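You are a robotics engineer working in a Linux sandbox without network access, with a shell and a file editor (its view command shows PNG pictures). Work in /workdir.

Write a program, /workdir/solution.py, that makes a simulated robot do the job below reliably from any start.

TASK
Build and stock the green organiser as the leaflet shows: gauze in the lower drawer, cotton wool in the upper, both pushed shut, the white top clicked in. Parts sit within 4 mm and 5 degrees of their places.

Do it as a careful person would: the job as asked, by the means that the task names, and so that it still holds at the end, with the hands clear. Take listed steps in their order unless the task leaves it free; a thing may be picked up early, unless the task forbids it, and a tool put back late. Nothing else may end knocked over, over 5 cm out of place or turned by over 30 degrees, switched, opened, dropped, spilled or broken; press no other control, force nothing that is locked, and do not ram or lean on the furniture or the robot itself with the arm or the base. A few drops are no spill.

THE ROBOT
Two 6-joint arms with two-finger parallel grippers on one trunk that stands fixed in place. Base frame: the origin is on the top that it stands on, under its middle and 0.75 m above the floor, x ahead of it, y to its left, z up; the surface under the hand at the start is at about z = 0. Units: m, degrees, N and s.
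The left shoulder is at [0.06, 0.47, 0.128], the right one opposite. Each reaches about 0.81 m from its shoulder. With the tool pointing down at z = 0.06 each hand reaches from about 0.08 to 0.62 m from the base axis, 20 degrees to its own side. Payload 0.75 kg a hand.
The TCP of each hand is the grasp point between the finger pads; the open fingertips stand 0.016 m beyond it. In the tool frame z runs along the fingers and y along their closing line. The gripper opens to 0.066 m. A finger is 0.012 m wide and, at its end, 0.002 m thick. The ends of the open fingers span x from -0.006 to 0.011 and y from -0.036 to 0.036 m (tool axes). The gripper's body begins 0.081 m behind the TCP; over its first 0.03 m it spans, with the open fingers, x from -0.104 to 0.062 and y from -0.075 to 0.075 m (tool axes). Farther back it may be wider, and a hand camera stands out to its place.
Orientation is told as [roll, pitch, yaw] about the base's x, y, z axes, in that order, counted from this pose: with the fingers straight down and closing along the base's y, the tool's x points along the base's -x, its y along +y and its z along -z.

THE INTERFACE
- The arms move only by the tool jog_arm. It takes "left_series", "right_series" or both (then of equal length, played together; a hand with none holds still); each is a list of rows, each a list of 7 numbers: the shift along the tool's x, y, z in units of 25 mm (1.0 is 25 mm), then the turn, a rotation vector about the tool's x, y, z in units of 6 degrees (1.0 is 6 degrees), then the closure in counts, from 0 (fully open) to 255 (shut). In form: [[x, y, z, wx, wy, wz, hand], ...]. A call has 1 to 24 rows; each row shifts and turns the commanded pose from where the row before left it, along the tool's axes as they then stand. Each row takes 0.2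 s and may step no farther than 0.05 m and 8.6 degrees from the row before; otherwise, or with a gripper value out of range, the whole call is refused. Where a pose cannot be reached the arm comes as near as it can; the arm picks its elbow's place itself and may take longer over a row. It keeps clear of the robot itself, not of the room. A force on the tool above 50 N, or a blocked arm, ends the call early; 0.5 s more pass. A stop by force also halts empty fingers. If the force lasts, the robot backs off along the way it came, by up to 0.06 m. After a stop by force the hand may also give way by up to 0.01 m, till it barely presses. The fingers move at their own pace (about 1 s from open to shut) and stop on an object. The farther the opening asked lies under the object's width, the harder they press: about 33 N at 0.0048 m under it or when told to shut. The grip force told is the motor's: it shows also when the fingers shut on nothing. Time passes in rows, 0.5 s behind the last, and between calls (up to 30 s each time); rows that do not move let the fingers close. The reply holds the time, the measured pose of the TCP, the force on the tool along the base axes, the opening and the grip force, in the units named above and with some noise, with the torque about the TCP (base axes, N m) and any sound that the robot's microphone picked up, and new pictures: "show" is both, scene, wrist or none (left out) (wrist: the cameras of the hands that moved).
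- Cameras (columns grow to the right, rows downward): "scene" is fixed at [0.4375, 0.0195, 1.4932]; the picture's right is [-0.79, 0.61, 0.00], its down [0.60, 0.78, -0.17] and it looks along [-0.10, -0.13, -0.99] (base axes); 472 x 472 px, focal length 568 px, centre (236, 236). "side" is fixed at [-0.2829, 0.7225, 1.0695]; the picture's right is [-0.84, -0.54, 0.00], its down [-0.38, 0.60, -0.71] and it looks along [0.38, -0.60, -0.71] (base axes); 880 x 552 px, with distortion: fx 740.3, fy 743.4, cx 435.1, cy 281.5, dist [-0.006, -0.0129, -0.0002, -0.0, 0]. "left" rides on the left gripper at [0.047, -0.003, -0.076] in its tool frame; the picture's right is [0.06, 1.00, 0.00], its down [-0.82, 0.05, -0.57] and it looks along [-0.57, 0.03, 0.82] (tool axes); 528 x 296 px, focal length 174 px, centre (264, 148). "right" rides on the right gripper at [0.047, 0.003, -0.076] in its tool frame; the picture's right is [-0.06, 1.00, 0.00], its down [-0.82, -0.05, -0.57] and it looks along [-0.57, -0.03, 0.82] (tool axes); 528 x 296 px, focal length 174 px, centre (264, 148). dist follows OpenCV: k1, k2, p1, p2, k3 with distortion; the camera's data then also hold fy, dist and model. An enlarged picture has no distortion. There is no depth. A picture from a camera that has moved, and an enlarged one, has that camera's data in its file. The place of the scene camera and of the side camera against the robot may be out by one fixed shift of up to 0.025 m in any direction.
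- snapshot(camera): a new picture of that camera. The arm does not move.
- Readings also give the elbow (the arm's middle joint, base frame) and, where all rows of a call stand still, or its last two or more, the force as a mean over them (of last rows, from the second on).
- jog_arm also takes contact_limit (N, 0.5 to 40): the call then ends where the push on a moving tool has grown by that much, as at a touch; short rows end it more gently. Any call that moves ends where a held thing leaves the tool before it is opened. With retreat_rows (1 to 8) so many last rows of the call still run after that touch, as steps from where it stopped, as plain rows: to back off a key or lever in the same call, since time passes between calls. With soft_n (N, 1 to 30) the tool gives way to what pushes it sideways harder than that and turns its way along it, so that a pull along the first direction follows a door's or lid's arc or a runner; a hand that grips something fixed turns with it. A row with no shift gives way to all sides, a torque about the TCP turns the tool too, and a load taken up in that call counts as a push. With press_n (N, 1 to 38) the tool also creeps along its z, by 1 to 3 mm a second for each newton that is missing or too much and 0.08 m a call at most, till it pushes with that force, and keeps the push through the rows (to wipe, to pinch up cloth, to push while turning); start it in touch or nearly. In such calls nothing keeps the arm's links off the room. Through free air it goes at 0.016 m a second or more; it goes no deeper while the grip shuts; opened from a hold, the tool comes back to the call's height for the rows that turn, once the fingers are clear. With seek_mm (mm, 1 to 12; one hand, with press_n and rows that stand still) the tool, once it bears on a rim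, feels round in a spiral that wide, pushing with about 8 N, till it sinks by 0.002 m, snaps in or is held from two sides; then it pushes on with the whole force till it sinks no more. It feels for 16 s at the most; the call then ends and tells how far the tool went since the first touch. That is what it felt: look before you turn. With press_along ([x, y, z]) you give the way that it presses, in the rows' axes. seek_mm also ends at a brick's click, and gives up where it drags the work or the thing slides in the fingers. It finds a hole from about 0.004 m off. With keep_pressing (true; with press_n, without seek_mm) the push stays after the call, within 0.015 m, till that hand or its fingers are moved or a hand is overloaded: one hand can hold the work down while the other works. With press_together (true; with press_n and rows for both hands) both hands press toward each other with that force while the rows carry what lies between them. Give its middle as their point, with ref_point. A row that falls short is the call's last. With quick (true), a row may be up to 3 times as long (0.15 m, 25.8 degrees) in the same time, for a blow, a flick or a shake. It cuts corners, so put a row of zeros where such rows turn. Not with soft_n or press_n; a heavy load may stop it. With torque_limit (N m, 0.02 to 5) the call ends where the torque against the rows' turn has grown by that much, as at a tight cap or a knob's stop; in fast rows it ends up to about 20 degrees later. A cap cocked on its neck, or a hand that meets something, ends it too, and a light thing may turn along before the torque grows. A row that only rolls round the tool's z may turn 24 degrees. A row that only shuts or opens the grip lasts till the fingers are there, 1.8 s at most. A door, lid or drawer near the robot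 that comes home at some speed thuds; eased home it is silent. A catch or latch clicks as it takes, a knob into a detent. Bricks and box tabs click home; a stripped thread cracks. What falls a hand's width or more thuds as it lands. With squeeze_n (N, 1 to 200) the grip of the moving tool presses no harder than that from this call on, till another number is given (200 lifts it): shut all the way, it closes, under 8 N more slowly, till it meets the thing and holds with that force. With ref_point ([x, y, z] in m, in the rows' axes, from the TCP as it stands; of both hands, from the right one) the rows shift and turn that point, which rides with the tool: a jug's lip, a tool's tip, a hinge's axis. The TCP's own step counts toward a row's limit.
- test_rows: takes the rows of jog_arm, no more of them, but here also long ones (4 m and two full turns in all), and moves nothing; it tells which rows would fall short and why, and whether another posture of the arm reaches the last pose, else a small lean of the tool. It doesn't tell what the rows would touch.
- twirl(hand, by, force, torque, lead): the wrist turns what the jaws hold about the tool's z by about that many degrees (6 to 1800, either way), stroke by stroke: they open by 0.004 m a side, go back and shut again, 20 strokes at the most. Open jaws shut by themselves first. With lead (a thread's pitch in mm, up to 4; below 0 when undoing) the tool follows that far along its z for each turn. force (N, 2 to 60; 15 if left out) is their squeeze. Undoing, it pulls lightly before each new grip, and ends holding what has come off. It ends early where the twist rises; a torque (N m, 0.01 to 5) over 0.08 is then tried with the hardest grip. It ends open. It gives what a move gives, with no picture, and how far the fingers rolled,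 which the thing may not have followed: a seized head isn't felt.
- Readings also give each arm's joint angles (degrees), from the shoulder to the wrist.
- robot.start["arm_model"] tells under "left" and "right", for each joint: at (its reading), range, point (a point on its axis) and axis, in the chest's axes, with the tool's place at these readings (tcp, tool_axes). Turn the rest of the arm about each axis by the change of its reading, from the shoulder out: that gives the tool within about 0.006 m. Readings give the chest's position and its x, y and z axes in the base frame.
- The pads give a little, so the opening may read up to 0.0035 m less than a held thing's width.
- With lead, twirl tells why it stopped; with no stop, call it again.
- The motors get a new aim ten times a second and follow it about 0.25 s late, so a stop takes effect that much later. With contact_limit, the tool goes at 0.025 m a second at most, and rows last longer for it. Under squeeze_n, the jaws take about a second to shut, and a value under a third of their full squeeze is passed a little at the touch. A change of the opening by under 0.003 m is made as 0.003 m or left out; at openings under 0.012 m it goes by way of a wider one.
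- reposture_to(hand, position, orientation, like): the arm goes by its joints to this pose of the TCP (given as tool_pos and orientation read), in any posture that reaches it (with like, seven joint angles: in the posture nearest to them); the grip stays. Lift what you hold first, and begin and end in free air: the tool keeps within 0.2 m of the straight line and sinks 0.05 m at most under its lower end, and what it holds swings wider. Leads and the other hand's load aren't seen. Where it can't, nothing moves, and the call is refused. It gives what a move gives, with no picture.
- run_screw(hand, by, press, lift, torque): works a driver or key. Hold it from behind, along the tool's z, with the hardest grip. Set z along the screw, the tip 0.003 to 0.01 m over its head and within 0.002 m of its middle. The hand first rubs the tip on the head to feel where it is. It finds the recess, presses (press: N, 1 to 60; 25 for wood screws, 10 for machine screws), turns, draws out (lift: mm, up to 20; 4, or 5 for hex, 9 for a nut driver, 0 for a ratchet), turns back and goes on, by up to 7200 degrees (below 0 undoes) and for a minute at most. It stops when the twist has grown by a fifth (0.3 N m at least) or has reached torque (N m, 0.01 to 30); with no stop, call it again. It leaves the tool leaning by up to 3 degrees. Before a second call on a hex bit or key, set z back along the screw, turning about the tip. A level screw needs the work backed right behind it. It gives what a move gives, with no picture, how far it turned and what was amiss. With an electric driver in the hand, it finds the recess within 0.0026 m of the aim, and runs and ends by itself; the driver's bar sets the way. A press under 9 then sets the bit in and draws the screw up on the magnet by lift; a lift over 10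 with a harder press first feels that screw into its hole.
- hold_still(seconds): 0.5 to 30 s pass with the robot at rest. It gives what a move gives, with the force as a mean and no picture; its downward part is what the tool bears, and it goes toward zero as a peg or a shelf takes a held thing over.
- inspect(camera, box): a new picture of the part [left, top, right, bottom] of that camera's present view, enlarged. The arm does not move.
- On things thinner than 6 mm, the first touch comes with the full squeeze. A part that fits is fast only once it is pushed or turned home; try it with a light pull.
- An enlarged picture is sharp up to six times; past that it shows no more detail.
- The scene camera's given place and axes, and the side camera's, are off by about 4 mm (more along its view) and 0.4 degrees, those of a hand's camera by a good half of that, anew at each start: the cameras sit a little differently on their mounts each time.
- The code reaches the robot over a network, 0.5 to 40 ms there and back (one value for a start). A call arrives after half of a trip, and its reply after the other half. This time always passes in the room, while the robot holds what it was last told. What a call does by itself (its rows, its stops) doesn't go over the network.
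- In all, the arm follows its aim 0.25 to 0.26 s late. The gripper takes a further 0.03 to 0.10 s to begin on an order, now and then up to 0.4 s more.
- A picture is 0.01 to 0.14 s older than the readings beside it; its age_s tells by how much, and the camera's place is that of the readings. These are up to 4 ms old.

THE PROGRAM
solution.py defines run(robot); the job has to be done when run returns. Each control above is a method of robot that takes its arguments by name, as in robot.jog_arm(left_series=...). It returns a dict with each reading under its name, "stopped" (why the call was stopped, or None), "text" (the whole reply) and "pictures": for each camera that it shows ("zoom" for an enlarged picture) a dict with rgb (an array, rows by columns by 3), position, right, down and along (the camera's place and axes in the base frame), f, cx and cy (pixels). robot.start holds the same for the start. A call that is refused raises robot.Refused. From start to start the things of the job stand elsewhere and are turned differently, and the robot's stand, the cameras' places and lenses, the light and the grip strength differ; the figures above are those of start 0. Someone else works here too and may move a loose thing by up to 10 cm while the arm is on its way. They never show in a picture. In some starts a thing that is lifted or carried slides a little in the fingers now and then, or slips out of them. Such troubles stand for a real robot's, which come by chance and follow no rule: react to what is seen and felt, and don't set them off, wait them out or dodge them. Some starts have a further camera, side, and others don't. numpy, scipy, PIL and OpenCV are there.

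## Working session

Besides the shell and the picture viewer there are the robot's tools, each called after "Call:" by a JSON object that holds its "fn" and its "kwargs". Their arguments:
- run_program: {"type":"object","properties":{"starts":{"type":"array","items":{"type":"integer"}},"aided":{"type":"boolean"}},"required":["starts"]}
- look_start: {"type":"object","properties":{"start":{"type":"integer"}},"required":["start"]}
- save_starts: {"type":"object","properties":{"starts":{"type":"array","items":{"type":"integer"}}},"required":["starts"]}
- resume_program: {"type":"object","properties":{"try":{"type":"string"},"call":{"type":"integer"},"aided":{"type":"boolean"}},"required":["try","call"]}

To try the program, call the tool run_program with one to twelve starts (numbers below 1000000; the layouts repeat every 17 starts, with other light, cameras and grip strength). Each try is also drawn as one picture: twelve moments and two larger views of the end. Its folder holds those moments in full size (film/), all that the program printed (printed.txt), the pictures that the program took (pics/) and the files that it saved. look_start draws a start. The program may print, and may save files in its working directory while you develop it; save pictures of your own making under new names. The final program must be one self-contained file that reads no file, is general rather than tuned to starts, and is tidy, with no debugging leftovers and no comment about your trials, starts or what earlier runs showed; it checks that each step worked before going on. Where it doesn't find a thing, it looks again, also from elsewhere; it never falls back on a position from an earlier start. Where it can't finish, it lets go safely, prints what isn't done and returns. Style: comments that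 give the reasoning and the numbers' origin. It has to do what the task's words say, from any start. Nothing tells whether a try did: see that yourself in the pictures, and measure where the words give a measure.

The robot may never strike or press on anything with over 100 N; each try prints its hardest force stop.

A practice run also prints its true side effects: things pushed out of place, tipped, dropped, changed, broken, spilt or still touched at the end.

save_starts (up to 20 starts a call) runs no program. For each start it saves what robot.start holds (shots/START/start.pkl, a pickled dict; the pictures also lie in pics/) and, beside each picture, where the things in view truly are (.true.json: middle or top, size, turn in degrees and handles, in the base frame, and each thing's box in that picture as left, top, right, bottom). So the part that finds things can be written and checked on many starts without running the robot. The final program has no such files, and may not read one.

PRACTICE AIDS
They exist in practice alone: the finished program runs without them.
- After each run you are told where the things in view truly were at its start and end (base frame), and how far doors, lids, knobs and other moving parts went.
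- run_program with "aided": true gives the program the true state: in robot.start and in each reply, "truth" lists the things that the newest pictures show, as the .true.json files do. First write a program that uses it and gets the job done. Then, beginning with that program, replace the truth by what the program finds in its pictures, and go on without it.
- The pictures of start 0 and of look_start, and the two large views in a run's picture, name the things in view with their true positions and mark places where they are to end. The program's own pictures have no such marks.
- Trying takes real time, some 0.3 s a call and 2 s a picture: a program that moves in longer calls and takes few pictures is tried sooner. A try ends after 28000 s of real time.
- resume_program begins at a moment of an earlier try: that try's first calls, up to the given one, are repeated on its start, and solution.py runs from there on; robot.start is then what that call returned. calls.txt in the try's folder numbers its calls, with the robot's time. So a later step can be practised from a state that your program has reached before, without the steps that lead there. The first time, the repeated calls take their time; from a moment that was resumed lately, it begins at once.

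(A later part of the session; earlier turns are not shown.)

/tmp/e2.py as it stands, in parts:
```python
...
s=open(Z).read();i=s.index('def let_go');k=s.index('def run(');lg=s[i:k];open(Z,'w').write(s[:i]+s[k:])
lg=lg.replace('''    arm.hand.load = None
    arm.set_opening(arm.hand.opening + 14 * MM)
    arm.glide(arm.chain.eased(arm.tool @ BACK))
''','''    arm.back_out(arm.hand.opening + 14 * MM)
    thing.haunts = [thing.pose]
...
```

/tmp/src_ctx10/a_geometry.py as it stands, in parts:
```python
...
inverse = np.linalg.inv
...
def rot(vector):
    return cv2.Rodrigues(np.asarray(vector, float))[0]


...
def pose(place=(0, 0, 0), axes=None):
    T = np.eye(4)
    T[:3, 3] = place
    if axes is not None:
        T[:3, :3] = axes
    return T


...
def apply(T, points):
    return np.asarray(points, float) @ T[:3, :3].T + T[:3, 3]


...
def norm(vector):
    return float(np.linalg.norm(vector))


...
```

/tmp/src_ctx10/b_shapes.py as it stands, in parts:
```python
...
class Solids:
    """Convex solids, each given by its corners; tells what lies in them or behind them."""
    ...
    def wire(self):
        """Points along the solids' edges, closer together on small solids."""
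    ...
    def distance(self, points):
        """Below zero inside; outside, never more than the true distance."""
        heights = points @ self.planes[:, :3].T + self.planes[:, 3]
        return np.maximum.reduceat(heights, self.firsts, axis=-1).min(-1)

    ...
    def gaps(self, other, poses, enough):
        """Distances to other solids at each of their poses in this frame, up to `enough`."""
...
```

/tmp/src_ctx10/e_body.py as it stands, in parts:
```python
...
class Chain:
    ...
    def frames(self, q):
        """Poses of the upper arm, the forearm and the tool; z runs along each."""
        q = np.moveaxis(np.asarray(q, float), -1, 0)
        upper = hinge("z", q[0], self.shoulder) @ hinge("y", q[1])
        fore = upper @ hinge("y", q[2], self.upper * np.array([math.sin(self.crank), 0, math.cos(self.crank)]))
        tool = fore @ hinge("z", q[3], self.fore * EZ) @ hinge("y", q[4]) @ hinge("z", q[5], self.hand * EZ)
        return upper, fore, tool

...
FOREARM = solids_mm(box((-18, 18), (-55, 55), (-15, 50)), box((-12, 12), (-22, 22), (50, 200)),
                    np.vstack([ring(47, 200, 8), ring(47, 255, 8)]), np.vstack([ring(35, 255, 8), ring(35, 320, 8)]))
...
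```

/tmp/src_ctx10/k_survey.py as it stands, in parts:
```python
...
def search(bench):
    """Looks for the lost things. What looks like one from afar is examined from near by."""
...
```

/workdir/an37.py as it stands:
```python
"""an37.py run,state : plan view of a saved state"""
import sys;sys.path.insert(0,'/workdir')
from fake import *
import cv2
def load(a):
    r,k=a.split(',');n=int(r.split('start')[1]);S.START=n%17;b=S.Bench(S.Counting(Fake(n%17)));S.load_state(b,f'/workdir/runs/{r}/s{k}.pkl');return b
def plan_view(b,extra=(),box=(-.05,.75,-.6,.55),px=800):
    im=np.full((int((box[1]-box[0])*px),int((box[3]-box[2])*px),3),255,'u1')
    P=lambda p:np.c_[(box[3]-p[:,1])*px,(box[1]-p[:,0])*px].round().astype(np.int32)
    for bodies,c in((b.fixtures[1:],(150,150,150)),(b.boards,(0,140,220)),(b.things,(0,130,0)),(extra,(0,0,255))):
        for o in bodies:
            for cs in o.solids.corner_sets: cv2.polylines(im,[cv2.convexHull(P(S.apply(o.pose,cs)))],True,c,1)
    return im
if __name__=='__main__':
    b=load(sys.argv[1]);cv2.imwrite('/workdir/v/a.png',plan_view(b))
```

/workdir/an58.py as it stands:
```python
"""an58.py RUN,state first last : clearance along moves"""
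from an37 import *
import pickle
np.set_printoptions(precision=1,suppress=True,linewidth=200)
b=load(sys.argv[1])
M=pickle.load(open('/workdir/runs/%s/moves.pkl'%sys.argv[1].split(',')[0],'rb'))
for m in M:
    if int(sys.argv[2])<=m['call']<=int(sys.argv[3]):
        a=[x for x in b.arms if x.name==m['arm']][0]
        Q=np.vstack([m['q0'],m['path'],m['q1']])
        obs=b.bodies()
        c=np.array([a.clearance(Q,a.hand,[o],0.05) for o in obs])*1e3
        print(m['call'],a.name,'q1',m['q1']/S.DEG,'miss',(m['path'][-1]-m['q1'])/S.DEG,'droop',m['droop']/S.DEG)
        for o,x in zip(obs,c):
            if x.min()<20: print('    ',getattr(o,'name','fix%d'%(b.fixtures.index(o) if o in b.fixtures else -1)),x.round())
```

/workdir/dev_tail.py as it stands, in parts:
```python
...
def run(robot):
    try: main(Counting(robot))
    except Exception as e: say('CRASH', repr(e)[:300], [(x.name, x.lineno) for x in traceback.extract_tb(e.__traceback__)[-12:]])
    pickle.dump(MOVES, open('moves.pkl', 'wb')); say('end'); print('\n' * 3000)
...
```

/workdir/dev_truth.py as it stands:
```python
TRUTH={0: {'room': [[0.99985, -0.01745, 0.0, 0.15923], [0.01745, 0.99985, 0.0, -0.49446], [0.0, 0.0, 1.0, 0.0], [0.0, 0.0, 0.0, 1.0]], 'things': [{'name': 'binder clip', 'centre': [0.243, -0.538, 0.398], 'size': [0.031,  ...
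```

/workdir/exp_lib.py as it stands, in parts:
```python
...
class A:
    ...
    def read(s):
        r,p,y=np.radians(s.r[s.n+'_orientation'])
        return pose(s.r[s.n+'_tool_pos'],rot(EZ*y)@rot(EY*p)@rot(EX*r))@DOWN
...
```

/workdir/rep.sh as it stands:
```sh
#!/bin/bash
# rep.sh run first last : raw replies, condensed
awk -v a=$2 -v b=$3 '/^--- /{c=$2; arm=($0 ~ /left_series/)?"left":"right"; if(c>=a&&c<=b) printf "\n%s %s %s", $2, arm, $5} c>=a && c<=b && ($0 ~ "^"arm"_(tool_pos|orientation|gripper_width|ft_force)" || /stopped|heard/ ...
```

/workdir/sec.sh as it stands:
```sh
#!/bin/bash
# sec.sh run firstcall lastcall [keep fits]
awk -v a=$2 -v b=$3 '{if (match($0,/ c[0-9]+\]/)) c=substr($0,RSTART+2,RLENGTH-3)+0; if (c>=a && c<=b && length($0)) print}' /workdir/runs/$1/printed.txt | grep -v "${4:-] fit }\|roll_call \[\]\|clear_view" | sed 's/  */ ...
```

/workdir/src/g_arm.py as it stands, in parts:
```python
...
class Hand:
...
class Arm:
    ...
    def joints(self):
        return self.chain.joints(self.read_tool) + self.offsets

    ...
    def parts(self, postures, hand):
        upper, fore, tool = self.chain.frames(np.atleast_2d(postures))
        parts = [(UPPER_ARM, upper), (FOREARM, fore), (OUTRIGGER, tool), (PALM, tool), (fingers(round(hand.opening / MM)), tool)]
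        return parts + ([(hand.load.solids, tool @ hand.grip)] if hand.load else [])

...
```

View /workdir/runs/030_start177/film.png

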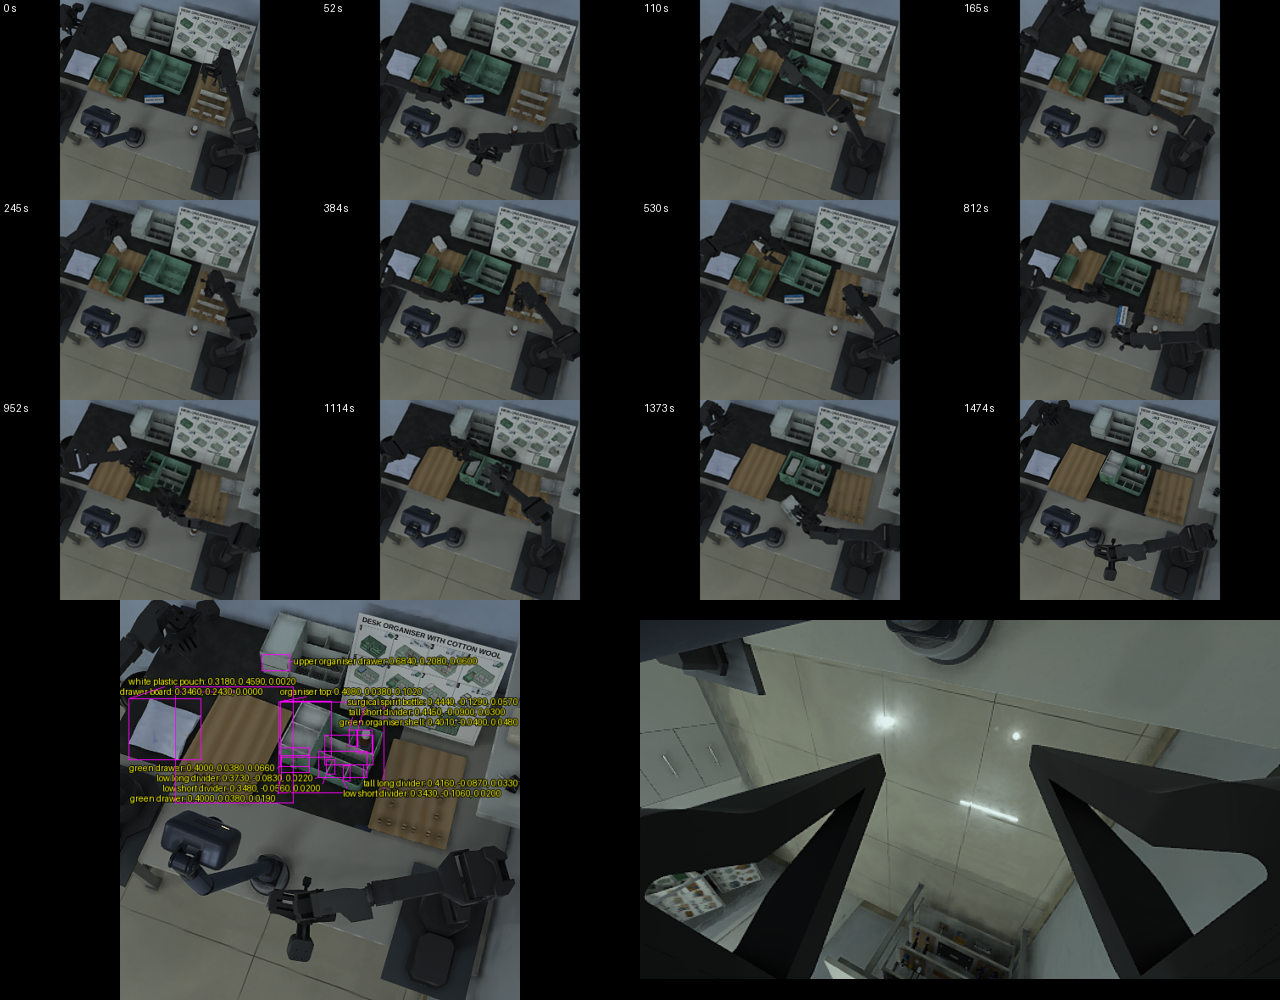

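```bash
cd /workdir && ./rep.sh 030_start177 678 709 | cut -c1-150; python3 an58.py 030_start177,677 688 691; W=180 ./sec.sh 030_start177 657 666 xx | grep fit
```

```text
678 right 6)] | [0.3378, -0.4109, 0.1117] | [-29.0, 30.6, 94.4] | [6.6, 5.0, -1.0] | 0.0656
679 right 8)] | [0.2806, -0.3841, 0.0659] | [-15.7, 8.5, 88.1] | [6.1, 3.7, -0.2] | 0.0656
680 right 12)] | [0.2499, -0.3059, 0.0712] | [5.1, -28.7, 54.8] | [6.8, 2.9, 1.1] | 0.0656
681 right 12)] | [0.3503, -0.4561, 0.1001] | [4.2, -46.9, 8.3] | [6.0, -1.8, 0.1] | 0.0656
683 right 1)] | [0.349, -0.4557, 0.0988] | [4.5, -46.6, 7.9] | [4.6, -2.4, -1.9] | 0.0202
684 right 5)] | [0.3998, -0.4341, 0.0441] | [5.3, -45.6, 8.5] | [-6.6, 0.2, 2.9] | 0.0202
686 right 2)] | [0.4006, -0.4368, 0.0499] | [4.1, -46.0, 8.8] | [4.5, -1.2, -5.4] | 0.0202
687 right 2)] | [0.3986, -0.4366, 0.0465] | [4.6, -46.0, 8.9] | [1.7, 2.2, 5.5] | 0.0202
688 right 2)] | [0.399, -0.4369, 0.0469] | [4.2, -46.2, 9.4] | [-3.2, 0.2, -0.3] | 0.0202
689 right 2)] | [0.3994, -0.438, 0.0466] | [4.2, -46.2, 8.9] | [-1.7, -2.6, -2.1] | 0.0202
690 right 4)] | [0.4246, -0.4323, 0.0324] | [5.7, -47.3, 6.9] | [-0.6, 0.0, 1.3] | 0.0202 | in row 4 (right hand): the arm was blocked (forearm on som
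691 right 4)] | [0.3981, -0.4395, 0.046] | [4.2, -46.0, 8.7] | [8.0, -3.4, -4.6] | 0.0202
692 right 2)] | [0.3994, -0.4375, 0.0448] | [4.3, -46.0, 9.0] | [-6.1, 1.6, 2.3] | 0.0202
693 right 1.0)] | [0.3994, -0.4375, 0.0448] | [4.3, -46.0, 9.0] | [-6.8, 1.5, 2.9] | 0.0202
695 right 15)] | [0.262, -0.24, 0.0742] | [10.1, -28.1, 53.6] | [2.2, 0.5, -6.5] | 0.0202
696 right 17)] | [0.1733, -0.1756, 0.1035] | [0.2, 13.0, 29.8] | [-3.7, -6.8, -2.1] | 0.0202
697 right 17)] | [0.1102, -0.143, 0.191] | [-34.9, -29.0, -11.9] | [0.5, -11.3, -2.6] | 0.0202
698 right 20)] | [0.5721, -0.205, 0.1551] | [2.3, -28.1, -45.4] | [-15.6, -11.1, -4.7] | 0.0202
699 right 10)] | [0.5189, -0.2976, 0.0841] | [-25.4, -48.1, -54.6] | [-6.8, -5.8, 1.3] | 0.0202
700 right 5)] | [0.4997, -0.3148, 0.0672] | [-17.2, -55.9, -62.9] | [13.1, 10.7, -4.5] | 0.0202
701 right 1)] | [0.4997, -0.315, 0.0676] | [-16.8, -56.2, -63.1] | [4.9, 4.6, -4.9] | 0.0656
703 right 1)] | [0.4997, -0.315, 0.0676] | [-16.8, -56.2, -63.1] | [5.9, 4.6, -6.3] | 0.0198
704 right 3)] | [0.5047, -0.3362, 0.0565] | [-17.3, -55.9, -62.9] | [13.6, 9.5, -4.1] | 0.0198
706 right 4)] | [0.506, -0.364, 0.0373] | [-16.9, -55.5, -63.4] | [13.0, 9.0, -6.0] | 0.0198
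707 right 1), | [0.5061, -0.3641, 0.0374] | [-16.9, -55.6, -63.3] | [1.9, 0.5, -0.1] | 0.0019
708 right 6)] | [0.5051, -0.3374, 0.0633] | [-16.5, -55.7, -63.6] | [-3.1, -2.5, -0.9] | 0.0 | in row 5 (right hand): the held thing left the tool; th
709 right 6)] | [0.5059, -0.3634, 0.0391] | [-16.7, -56.0, -63.5] | [9.5, 7.6, 0.5] | 0.0

688 right q1 [  -2.8   -5.9  151.7  135.2   17.  -140.4] miss [ 0.1 -0.  -0.   2.5  0.  -2.6] droop [-0.1 -0.5  0.5  0.3 -0.1  0.1]
     fix9 [17. 17. 17.]
     top [14. 15. 15.]
689 right q1 [  -2.7   -5.8  151.7  136.6   16.9 -141.4] miss [-0.  -0.1 -0.   0.7  0.2 -1.2] droop [-0.1 -0.5  0.5  0.8 -0.1 -0.3]
     fix9 [17. 17. 17.]
     top [15. 15. 15.]
691 right q1 [  -3.    -5.9  151.9  136.1   16.8 -141. ] miss [ 0.3  0.1 -0.2  0.5  0.1 -0.4] droop [0. 0. 0. 0. 0. 0.]
     fix5 [ 6.  8. 16. 23. 23.]
     fix9 [13. 15. 14. 17. 17.]
     fix-1 [20. 19. 21. 26. 25.]
     top [ 6.  3.  6. 15. 14.]
691 right q1 [  -3.    -5.9  151.9  136.1   16.8 -141. ] miss [  1.8   9.4  -4.4  12.2   3.9 -12. ] droop [-0.1 -0.5  0.5  1.  -0.1 -0.7]
     fix0 [35. 27. 20. 13. 34.]
     fix5 [23. 16.  8.  3. 23.]
     fix9 [17. 14. 15. 16. 17.]
     fix-1 [26. 21. 19. 12. 25.]
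     top [15.  6.  3.  1. 14.]
[1967s c663] fit 220 top*: match 0.26 sup 90 ev -14 d [2.31 0.18 0.71 1.34 -0.5 0.42]
[1973s c666] fit 221 top*: match 0.34 sup 106 ev 11 d [3.57 -6.98 5.82 -1.34 -1.1 0.92]
```

```bash
cd /workdir && grep -h get_bearings runs/030_*/printed.txt | sed 's/  */ /g; s/\[ /[/g; s/array//g' | cut -c1-230; cat > an59.py <<'EOF'
"""an59.py RUN,state call : nearest points arm/shelf"""
from an37 import *
import pickle
np.set_printoptions(precision=1,suppress=True,linewidth=200)
b=load(sys.argv[1]); run=sys.argv[1].split(',')[0]; n=int(run.split('start')[1])
M=[m for m in pickle.load(open('/workdir/runs/%s/moves.pkl'%run,'rb')) if m['call']==int(sys.argv[2])]
a=b.arms[1]; q=M[0]['q0']
TR=np.array(S.TRUTH[n%17]['room'])
print('q',q/S.DEG,'offs',a.offsets/S.DEG,'table',b.table*1e3,'true',TR[2,3]*1e3, 'room z', b.fixtures[5].pose[2,3]*1e3)
for name,R in (('believed',b.fixtures[5].pose),('true',TR)):
  for (solids,poses),nm in zip(a.parts(q,S.Hand())[:2],('upper','fore')):
    for k,cs in enumerate(solids.corner_sets):
        one=S.Solids([cs]); p=S.apply(S.inverse(R)@poses[0],one.wire)
        for fi in (5,9,10):
            d=b.fixtures[fi].solids.distance(p)
            if d.min()<.03: print(name,nm,k,'fix',fi,'d %.1f'%(d.min()*1e3),'room pt',p[d.argmin()]*1e3,'own',one.wire[d.argmin()]*1e3)
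EOF
python3 an59.py 030_start177,677 691
```

```text
[354s c61] get_bearings shell err [-1.24 -2.2 0.47 0.2 0.12 -0.56] 1.017/1.021 room [-2.07 0.46 -0.19] [([-0.3, 0.1, -0. , 1.3, 0.9, 0.8]), ([-0.1, -0.6, 0.7, 0.5, -0.6, -0.9])] 354.0s
[324s c56] get_bearings shell err [2.66 1.32 -0.78 0.04 0.16 -0.33] 1.019/1.017 room [5.7 -7.04 0.11] [([0. , -0.2, 0.2, -1.1, -1.7, 1.7]), ([0.9, 0.6, -0.4, -3.5, 0.5, 1.7])] 323.5s
[275s c44] get_bearings shell err [3.76 -2.25 -0.2 0.11 -0.12 -1.52] 1.130/1.133 room [0.59 -6.62 0.89] [([-1.8, 0.2, 0.3, 3.3, -2.1, 4. ]), ([-1.5, 0.1, -0.3, 1.5, 3.9, 0.4])] 275.3s
[295s c51] get_bearings shell err [-0.3 0.5 1.22 0.13 -0.2 -0.49] 1.025/1.025 room [-0.45 -2.08 0.05] [([0.4, -0. , -0. , -0.3, 0.7, 0.5]), ([-0.4, -0.2, -0.2, 1.2, 0.4, -3. ])] 295.4s
[285s c47] get_bearings shell err [4.12 -0.75 1.62 0.09 -0.21 -0.6 ] 1.036/1.038 room [-1.62 -4.62 0.14] [([0.4, -0.3, -0. , -2.1, -0.3, -1.9]), ([-0.3, -0. , 0.2, -0.8, 1.1, -0.6])] 284.6s
[317s c57] get_bearings shell err [0.96 -4.35 0.02 -0.16 -0.29 0.13] 1.050/1.046 room [4.21 -4.73 1.38] [([-0.3, -0.1, 0.3, 0.8, 0.8, -2.9]), ([-1.4, -0.4, 0.6, 3.6, 1. , -0.1])] 316.9s
[296s c50] get_bearings shell err [-4.5 5.63 -0.98 0. -0.14 0.02] 1.017/1.017 room [10.5 1.13 0.28] [([-0.8, 0.5, -0.3, 4.3, -0.1, 0.3]), ([0.7, 0.4, -0.3, -0.3, -2.6, 0.2])] 295.5s
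[302s c51] get_bearings shell err [-3.71 3.46 0.76 -0.18 0.08 0.79] 1.046/1.054 room [2.82 3.03 -0.3 ] [([0.6, -0.2, 0. , -1. , 0. , 4.7]), ([-0.1, -0.4, 0.3, 1.4, -2.2, -3.3])] 301.8s
[295s c54] get_bearings shell err [-3.13 -1.51 0.73 -0.13 0.51 -0.35] 1.126/1.129 room [-7.06 4.11 -0.1 ] [([-1.5, 0.5, 0.2, 3.9, -0.9, -0.9]), ([-2. , -0.4, 0.1, 5. , 1. , -0.9])] 295.0s
[370s c56] get_bearings shell err [-4.08 -2.58 -1.15 -0.22 -0.2 1.07] 1.027/1.017 room [-5.07 5.52 0.04] [([-1. , 0.8, -0.5, 4.6, 1.7, 1.8]), ([2.9, 0.9, -0.9, -5.5, -1. , 0.5])] 370.2s
[285s c49] get_bearings shell err [-1.47 0.26 -0.24 -0.11 -0.1 0.24] 1.051/1.054 room [1.56 1.21 0.01] [([-0.6, 0.4, 0. , 2.8, 0.9, 4.2]), ([1.1, 0.4, -0.5, -2. , -0.4, -3.3])] 284.5s
[304s c52] get_bearings shell err [-0.81 4.33 3.51 -0.06 -0.15 0.25] 1.110/1.121 room [3.17 5.23 -0.21] [([1.6, -0.8, 0. , -4.1, 0. , 0.3]), ([-0.1, -0.3, 0. , 0.9, -1.4, -0. ])] 303.0s
q [  -1.3    1.7  148.1  149.7   20.3 -152.3] offs [-1.4 -0.4  0.6  3.6  1.  -0.1] table -3.984256603455183 true -4.0 room z -5.385256214987224
believed fore 0 fix 5 d 24.2 room pt [-30.2  15.5 397.4] own [-18.  55.  50.]
believed fore 1 fix 5 d 10.6 room pt [-16.6 -18.3 359.6] own [-12.   22.   90.4]
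believed fore 2 fix 9 d 24.2 room pt [ 54.2 -77.2 275.8] own [-33.2 -33.2 200. ]
true fore 0 fix 5 d 20.7 room pt [-26.7   8.7 396.1] own [-18.  55.  50.]
true fore 1 fix 5 d 9.2 room pt [-15.2 -24.6 363.2] own [-12.   22.   84.6]
true fore 1 fix 9 d 25.7 room pt [ 30.3 -69.6 283.4] own [-12.  -22.  176.9]
true fore 2 fix 9 d 21.9 room pt [ 60.  -81.5 274.2] own [-33.2 -33.2 200. ]
```

```bash
cd /workdir && grep -l "leant on\|was blocked" runs/*/replies.txt | tr '\n' ' '; cat > an60.py <<'EOF'
"""all arm contacts: where the furniture lies in the forearm's frame"""
from an37 import *
import pickle,glob,re,os
np.set_printoptions(precision=0,suppress=True,linewidth=200)
for f in sorted(glob.glob('/workdir/runs/*/replies.txt')):
    t=open(f).read()
    if 'leant on' not in t and 'was blocked' not in t: continue
    run=f.split('/')[-2]; n=int(run.split('start')[1]); ss=sorted(glob.glob(f'/workdir/runs/{run}/s[0-9]*.pkl'))
    if not ss: print(run,'no state'); continue
    try: b=load(run+','+os.path.basename(ss[-1])[1:-4])
    except Exception as e: print(run,e); continue
    for blk in t.split('--- ')[1:]:
        m=re.search(r'the (\w+) ([\w ]+) leant on something, up to (\d+)',blk)
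        if not m: continue
        a=[x for x in b.arms if x.name==m[1]][0]
        q=np.radians(eval(re.search(m[1]+r'_joint angles: (.*)',blk)[1]))
        pos=eval(re.search(m[1]+r'_tool_pos: (.*)',blk)[1]); r,p,y=np.radians(eval(re.search(m[1]+r'_orientation: (.*)',blk)[1]))
        q=a.chain.joints(S.pose(pos,S.rot(S.EZ*y)@S.rot(S.EY*p)@S.rot(S.EX*r))@S.DOWN)+a.offsets
        R=np.array(S.TRUTH[n%17]['room']); up,fo,_=a.chain.frames(q)
        out=[]
        for fi in (5,9,10):
            w=np.vstack([np.linspace(cs[i],cs[j],200) for cs in b.fixtures[fi].solids.corner_sets for i in range(8) for j in range(i)])
            P=S.apply(S.inverse(fo)@R,w)*1e3
            P=P[(P[:,2]>-40)&(P[:,2]<320)]
            if len(P):
                rr=np.hypot(P[:,0],P[:,1]); 
                if rr.min()<90: out.append(f'fix{fi} r {rr.min():.0f} at {P[rr.argmin()]}')
        hull=S.Solids([np.vstack(S.FOREARM.corner_sets[:2])])
        g=lambda s,T:min(b.fixtures[fi].solids.gaps(s,(S.inverse(R)@T)[None],.1)[0] for fi in (5,7,9,10))*1e3
        print(run,blk.split()[0],m[1],m[2],m[3],'N stop' if 'stopped' in blk else 'N','model fore %.0f upper %.0f hull %.0f'%(g(S.FOREARM,fo),g(S.UPPER_ARM,up),g(hull,fo)),*out)
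EOF
python3 an60.py
```

```text
runs/019_start18/replies.txt runs/021_start18/replies.txt runs/022_start18/replies.txt runs/024_start135/replies.txt runs/030_start177/replies.txt 019_start18 713 right upper arm 37 N model fore 13 upper -3 hull 13 fix5 r 74 at [ 29. -68. -18.]
019_start18 715 right upper arm 42 N model fore 13 upper -3 hull 13 fix5 r 74 at [ 29. -68. -18.]
019_start18 716 right upper arm 51 N stop model fore 13 upper -3 hull 13 fix5 r 74 at [ 29. -68. -19.]
019_start18 723 right upper arm 36 N model fore 13 upper -3 hull 13 fix5 r 74 at [ 29. -68. -19.]
019_start18 725 right upper arm 44 N model fore 13 upper -3 hull 13 fix5 r 74 at [ 30. -68. -19.]
019_start18 726 right upper arm 51 N stop model fore 13 upper -3 hull 13 fix5 r 74 at [ 30. -68. -19.]
019_start18 733 right upper arm 38 N model fore 13 upper -3 hull 13 fix5 r 74 at [ 29. -68. -19.]
019_start18 735 right upper arm 45 N model fore 13 upper -3 hull 13 fix5 r 74 at [ 30. -68. -20.]
019_start18 736 right upper arm 48 N model fore 13 upper -3 hull 13 fix5 r 74 at [ 30. -68. -20.]
019_start18 737 right upper arm 51 N stop model fore 13 upper -3 hull 13 fix5 r 74 at [ 30. -68. -19.]
019_start18 744 right upper arm 40 N model fore 13 upper -3 hull 13 fix5 r 74 at [ 29. -68. -19.]
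019_start18 746 right upper arm 43 N model fore 13 upper -3 hull 13 fix5 r 74 at [ 29. -68. -19.]
019_start18 747 right upper arm 50 N model fore 13 upper -3 hull 13 fix5 r 74 at [ 29. -68. -19.]
019_start18 748 right upper arm 51 N stop model fore 13 upper -3 hull 13 fix5 r 74 at [ 29. -68. -19.]
019_start18 755 right upper arm 37 N model fore 13 upper -3 hull 13 fix5 r 74 at [ 30. -68. -19.]
019_start18 757 right upper arm 44 N model fore 13 upper -3 hull 13 fix5 r 74 at [ 30. -68. -20.]
019_start18 758 right upper arm 48 N model fore 13 upper -3 hull 13 fix5 r 74 at [ 30. -68. -20.]
019_start18 759 right upper arm 53 N stop model fore 13 upper -3 hull 13 fix5 r 74 at [ 30. -68. -19.]
019_start18 766 right upper arm 33 N model fore 13 upper -3 hull 13 fix5 r 74 at [ 30. -68. -19.]
019_start18 768 right upper arm 39 N model fore 13 upper -3 hull 13 fix5 r 74 at [ 30. -68. -19.]
019_start18 769 right upper arm 43 N model fore 13 upper -3 hull 13 fix5 r 74 at [ 30. -68. -19.]
019_start18 770 right upper arm 51 N stop model fore 13 upper -3 hull 13 fix5 r 74 at [ 30. -68. -19.]
019_start18 777 right upper arm 39 N model fore 13 upper -3 hull 13 fix5 r 74 at [ 30. -68. -21.]
019_start18 779 right upper arm 43 N model fore 13 upper -3 hull 13 fix5 r 74 at [ 30. -68. -21.]
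019_start18 780 right upper arm 48 N model fore 13 upper -3 hull 13 fix5 r 74 at [ 30. -68. -21.]
019_start18 781 right upper arm 51 N stop model fore 13 upper -3 hull 13 fix5 r 74 at [ 30. -68. -20.]
019_start18 788 right upper arm 44 N model fore 13 upper -3 hull 13 fix5 r 74 at [ 29. -68. -19.]
019_start18 790 right upper arm 45 N model fore 13 upper -3 hull 13 fix5 r 74 at [ 29. -68. -19.]
019_start18 791 right upper arm 52 N stop model fore 13 upper -3 hull 13 fix5 r 74 at [ 29. -68. -18.]
019_start18 792 right upper arm 6 N model fore 13 upper -3 hull 13 fix5 r 74 at [ 29. -68. -18.]
019_start18 798 right upper arm 40 N model fore 13 upper -3 hull 13 fix5 r 74 at [ 29. -68. -19.]
019_start18 800 right upper arm 46 N model fore 13 upper -3 hull 13 fix5 r 74 at [ 29. -68. -19.]
019_start18 801 right upper arm 50 N model fore 13 upper -3 hull 13 fix5 r 74 at [ 29. -68. -19.]
019_start18 802 right upper arm 52 N stop model fore 13 upper -3 hull 13 fix5 r 74 at [ 29. -68. -19.]
019_start18 809 right upper arm 38 N model fore 13 upper -3 hull 13 fix5 r 74 at [ 30. -68. -20.]
019_start18 811 right upper arm 46 N model fore 13 upper -3 hull 13 fix5 r 74 at [ 30. -68. -20.]
019_start18 812 right upper arm 50 N stop model fore 13 upper -3 hull 13 fix5 r 74 at [ 30. -68. -20.]
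019_start18 819 right upper arm 31 N model fore 13 upper -3 hull 13 fix5 r 74 at [ 30. -68. -20.]
019_start18 821 right upper arm 43 N model fore 13 upper -3 hull 13 fix5 r 74 at [ 30. -68. -20.]
019_start18 822 right upper arm 44 N model fore 13 upper -3 hull 13 fix5 r 74 at [ 30. -68. -20.]
019_start18 823 right upper arm 49 N model fore 13 upper -3 hull 13 fix5 r 74 at [ 30. -68. -20.]
019_start18 824 right upper arm 52 N stop model fore 13 upper -3 hull 13 fix5 r 74 at [ 30. -68. -20.]
019_start18 831 right upper arm 33 N model fore 13 upper -3 hull 13 fix5 r 74 at [ 30. -68. -19.]
019_start18 833 right upper arm 39 N model fore 13 upper -3 hull 13 fix5 r 74 at [ 30. -68. -20.]
019_start18 834 right upper arm 45 N model fore 13 upper -3 hull 13 fix5 r 74 at [ 30. -68. -20.]
019_start18 835 right upper arm 51 N stop model fore 13 upper -3 hull 13 fix5 r 74 at [ 30. -68. -20.]
019_start18 842 right upper arm 39 N model fore 13 upper -3 hull 13 fix5 r 74 at [ 29. -68. -18.]
019_start18 844 right upper arm 46 N model fore 13 upper -3 hull 13 fix5 r 74 at [ 29. -68. -19.]
019_start18 845 right upper arm 48 N model fore 13 upper -3 hull 13 fix5 r 74 at [ 29. -68. -19.]
019_start18 846 right upper arm 52 N stop model fore 13 upper -3 hull 13 fix5 r 74 at [ 29. -68. -19.]
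019_start18 853 right upper arm 31 N model fore 13 upper -3 hull 13 fix5 r 74 at [ 30. -68. -20.]
019_start18 855 right upper arm 45 N model fore 13 upper -3 hull 13 fix5 r 74 at [ 30. -68. -20.]
019_start18 856 right upper arm 50 N stop model fore 13 upper -3 hull 13 fix5 r 74 at [ 30. -68. -20.]
021_start18 no state
022_start18 no state
024_start135 168 right forearm 15 N model fore 7 upper 45 hull 5 fix5 r 25 at [-24.  -7. 159.] fix9 r 75 at [-48. -58. 202.]
024_start135 170 right forearm 36 N model fore 7 upper 45 hull 3 fix5 r 25 at [-23. -10. 156.] fix9 r 78 at [-49. -61. 196.]
024_start135 171 right forearm 38 N model fore 7 upper 45 hull 3 fix5 r 25 at [-23. -10. 156.] fix9 r 78 at [-49. -61. 197.]
024_start135 172 right forearm 26 N model fore 2 upper 47 hull -4 fix5 r 23 at [-16. -17. 123.] fix9 r 83 at [-46. -70. 157.]
024_start135 175 right forearm 9 N model fore 1 upper 49 hull -3 fix5 r 23 at [-14. -17. 141.] fix9 r 81 at [-40. -70. 178.]
024_start135 176 right forearm 10 N model fore 1 upper 49 hull -3 fix5 r 23 at [-14. -17. 142.] fix9 r 81 at [-40. -70. 178.]
024_start135 177 right forearm 15 N model fore 44 upper 32 hull 44
030_start177 690 right forearm 61 N stop model fore 9 upper 47 hull 5 fix5 r 23 at [-23.   1.  85.] fix9 r 57 at [-50. -29. 164.]
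030_start177 691 right forearm 23 N model fore 19 upper 48 hull 23 fix5 r 48 at [-47.   2. 114.] fix9 r 71 at [-60. -37. 210.]
```

```bash
cd /workdir && grep -n "def ring" -A6 src/*.py; sed -n '/^class Solids/,/^def solids_mm/p' src/b_shapes.py; cat > an61.py <<'EOF'
"""closest passes of the shelf to the right arm's links, in the links' frames"""
from an37 import *
import pickle,glob,re,os
np.set_printoptions(precision=0,suppress=True,linewidth=220)
b=load('030_start177,677'); a=b.arms[1]
w=np.vstack([np.linspace(cs[i],cs[j],int(np.linalg.norm(cs[i]-cs[j])/.004)+2) for fi in (5,9) for cs in b.fixtures[fi].solids.corner_sets[:1] for i in range(8) for j in range(i) if fi==9 or (np.abs(cs[i]-cs[j])>1e-6).sum()==1])
PU,PF=[],[]
for f in sorted(glob.glob('/workdir/runs/0[23]*/moves.pkl')):
    n=int(f.split('start')[1].split('/')[0]); R=np.array(S.TRUTH[n%17]['room'])
    M=[m for m in pickle.load(open(f,'rb')) if m['arm']=='right' and m['call']>60]
    if not M or 'leant' in open(f.replace('moves.pkl','replies.txt')).read(): continue
    Q=np.vstack([np.vstack([m['path'],m['q1']]) for m in M]); up,fo,_=a.chain.frames(Q); W=S.apply(R,w)
    for F,out in((up,PU),(fo,PF)):
        for T in F:
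            P=S.apply(S.inverse(T),W)*1e3; P=P[(np.hypot(P[:,0],P[:,1])<120)&(P[:,2]>-80)&(P[:,2]<380)]
            if len(P): out.append(P)
for nm,P in(('upper',PU),('fore',PF)):
    P=np.vstack(P); r=np.hypot(P[:,0],P[:,1]); ang=np.round(np.degrees(np.arctan2(np.abs(P[:,1]),P[:,0]))/30)
    print(nm,'z:',np.arange(-60,380,20))
    for k in range(7): print('  ang',k*30,np.array([r[(ang==k)&(abs(P[:,2]-z)<10)].min(initial=999) for z in range(-60,380,20)]))
EOF
python3 an61.py
```

```text
src/b_shapes.py:19:def ring(radius, z, count=24):
src/b_shapes.py-20-    angles = np.arange(count) * 2 * math.pi / count
src/b_shapes.py-21-    return np.c_[radius * np.cos(angles), radius * np.sin(angles), np.full(count, z)]
src/b_shapes.py-22-
src/b_shapes.py-23-
src/b_shapes.py-24-def creases(hull):
src/b_shapes.py-25-    """The hull's edges, as the two faces that meet there and the two corners."""
class Solids:
    """Convex solids, each given by its corners; tells what lies in them or behind them."""

    def __init__(self, corner_sets):
        self.corner_sets = [np.asarray(corners, float) for corners in corner_sets]
        self.hulls = [ConvexHull(corners) for corners in self.corner_sets]
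        planes = [np.unique(hull.equations.round(7), axis=0) for hull in self.hulls]
        self.planes = np.vstack(planes)
        self.firsts = np.cumsum([0] + [len(p) for p in planes[:-1]])
        self.corners = np.vstack(self.corner_sets)
        self.low, self.high = self.corners.min(0), self.corners.max(0)
        self.middle = (self.low + self.high) / 2
        self.bounds = box(*zip(self.low, self.high))

    @cached_property
    def wire(self):
        """Points along the solids' edges, closer together on small solids."""
        points = [self.corners]
        for corners, hull in zip(self.corner_sets, self.hulls):
            for a, b, i, j in creases(hull):
                length = norm(corners[i] - corners[j])
                points.append(np.linspace(corners[i], corners[j], 2 + int(length / (3 * MM + 0.02 * length)))[1:-1])
        return np.vstack(points)

    def near(self, low, high, berth=0.0):
        """Which of the boxes, given by their lowest and highest corners, reach into the bounds?"""
        return ((high > self.low - berth) & (low < self.high + berth)).all(-1)

    def distance(self, points):
        """Below zero inside; outside, never more than the true distance."""
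        heights = points @ self.planes[:, :3].T + self.planes[:, 3]
        return np.maximum.reduceat(heights, self.firsts, axis=-1).min(-1)

    def cut(self, eye, points, berth=0.0):
        """For each point: does the straight line from the eye to it pass through a solid?"""
        hit = self.near(np.minimum(points, eye), np.maximum(points, eye), berth)
        if hit.any():
            at_eye = (self.planes[:, :3] @ eye + self.planes[:, 3] - berth).astype(np.float32)
            rate = ((points[hit] - eye) @ self.planes[:, :3].T).astype(np.float32)
            rate[np.abs(rate) < 1e-12] = 1e-12
            crossing = -at_eye / rate
            enters = np.maximum.reduceat(np.where(rate < 0, crossing, 0), self.firsts, axis=1)
            leaves = np.minimum.reduceat(np.where(rate > 0, crossing, 1), self.firsts, axis=1)
            hit[hit] = (np.maximum(enters, 0) < np.minimum(leaves, 1)).any(1)
        return hit

    def gaps(self, other, poses, enough):
        """Distances to other solids at each of their poses in this frame, up to `enough`."""
        gaps = np.full(len(poses), enough)
        bounds = apply_each(poses, other.bounds)
        close = np.flatnonzero(self.near(bounds.min(1), bounds.max(1), enough))
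        if len(close):
            for a, b, relative in ((self, other, poses[close]), (other, self, inverse(poses[close]))):
                points = apply_each(relative, b.wire)
                which, index = np.nonzero(a.near(points, points, enough))
                if len(which):
                    np.minimum.at(gaps, close[which], a.distance(points[which, index]))
        return gaps


def solids_mm(*corner_sets):
upper z: [-60 -40 -20   0  20  40  60  80 100 120 140 160 180 200 220 240 260 280 300 320 340 360]
  ang 0 [999. 999. 999. 999. 999. 999. 999. 999. 999. 999. 999. 999. 999. 999. 119. 110. 111. 999. 999. 999. 999. 999.]
  ang 30 [999. 999. 999. 999. 999. 999. 999. 999. 999. 999. 999. 999. 999. 999. 114.  90.  88.  92. 116. 999. 999. 999.]
  ang 60 [999. 999. 999. 999. 999. 999. 999. 999. 999. 999. 999. 999. 999. 999. 113.  78.  74.  75.  86.  91. 100.  48.]
  ang 90 [999. 999. 999. 999. 999. 999. 999. 999. 999. 999. 999. 999. 999. 999. 999.  61.  50.  57.  64.  42.  41.  44.]
  ang 120 [999. 999. 999. 999. 999. 999. 999. 999. 999. 999. 999. 999. 999. 999. 113.  60.  46.  52.  47.  41.  41.  45.]
  ang 150 [999. 999. 999. 999. 999. 999. 999. 999. 999. 999. 999. 999. 999. 999. 113.  65.  52.  53.  48.  47.  51. 999.]
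  ang 180 [999. 999. 999. 999. 999. 999. 999. 999. 999. 999. 999. 999. 999. 999. 999.  95. 102.  95.  92. 104. 106. 999.]
fore z: [-60 -40 -20   0  20  40  60  80 100 120 140 160 180 200 220 240 260 280 300 320 340 360]
  ang 0 [999. 999. 999. 999. 999. 999. 999. 999.  89.  94. 999. 999. 999. 999. 999. 999. 999. 999. 999. 999. 999. 999.]
  ang 30 [ 73.  78.  78.  65.  57.  48.  41.  42.  41.  51.  53.  55.  60.  66.  88.  94. 999. 999. 999. 999. 999. 999.]
  ang 60 [ 67.  74.  70.  63.  57.  55.  34.  30.  31.  35.  39.  42.  47.  54.  67.  75.  82.  88.  91. 110. 114. 118.]
  ang 90 [59. 74. 83. 83. 79. 65. 33. 30. 30. 34. 35. 37. 48. 52. 45. 64. 53. 53. 54. 55. 57. 58.]
  ang 120 [ 62.  80.  90. 104. 116. 999.  41.  36.  36.  37.  34.  34.  47.  47.  39.  37.  46.  53.  55.  56.  58.  60.]
  ang 150 [ 56.  69.  81.  93. 106. 118.  43.  37.  37.  30.  28.  27.  38.  52.  46.  35.  42.  51.  58.  63.  44.  27.]
  ang 180 [999. 999. 999. 999. 999. 999.  47.  36.  40.  38.  28.  26.  36.  49.  52.  46.  56.  54.  54.  63.  52.  24.]
```

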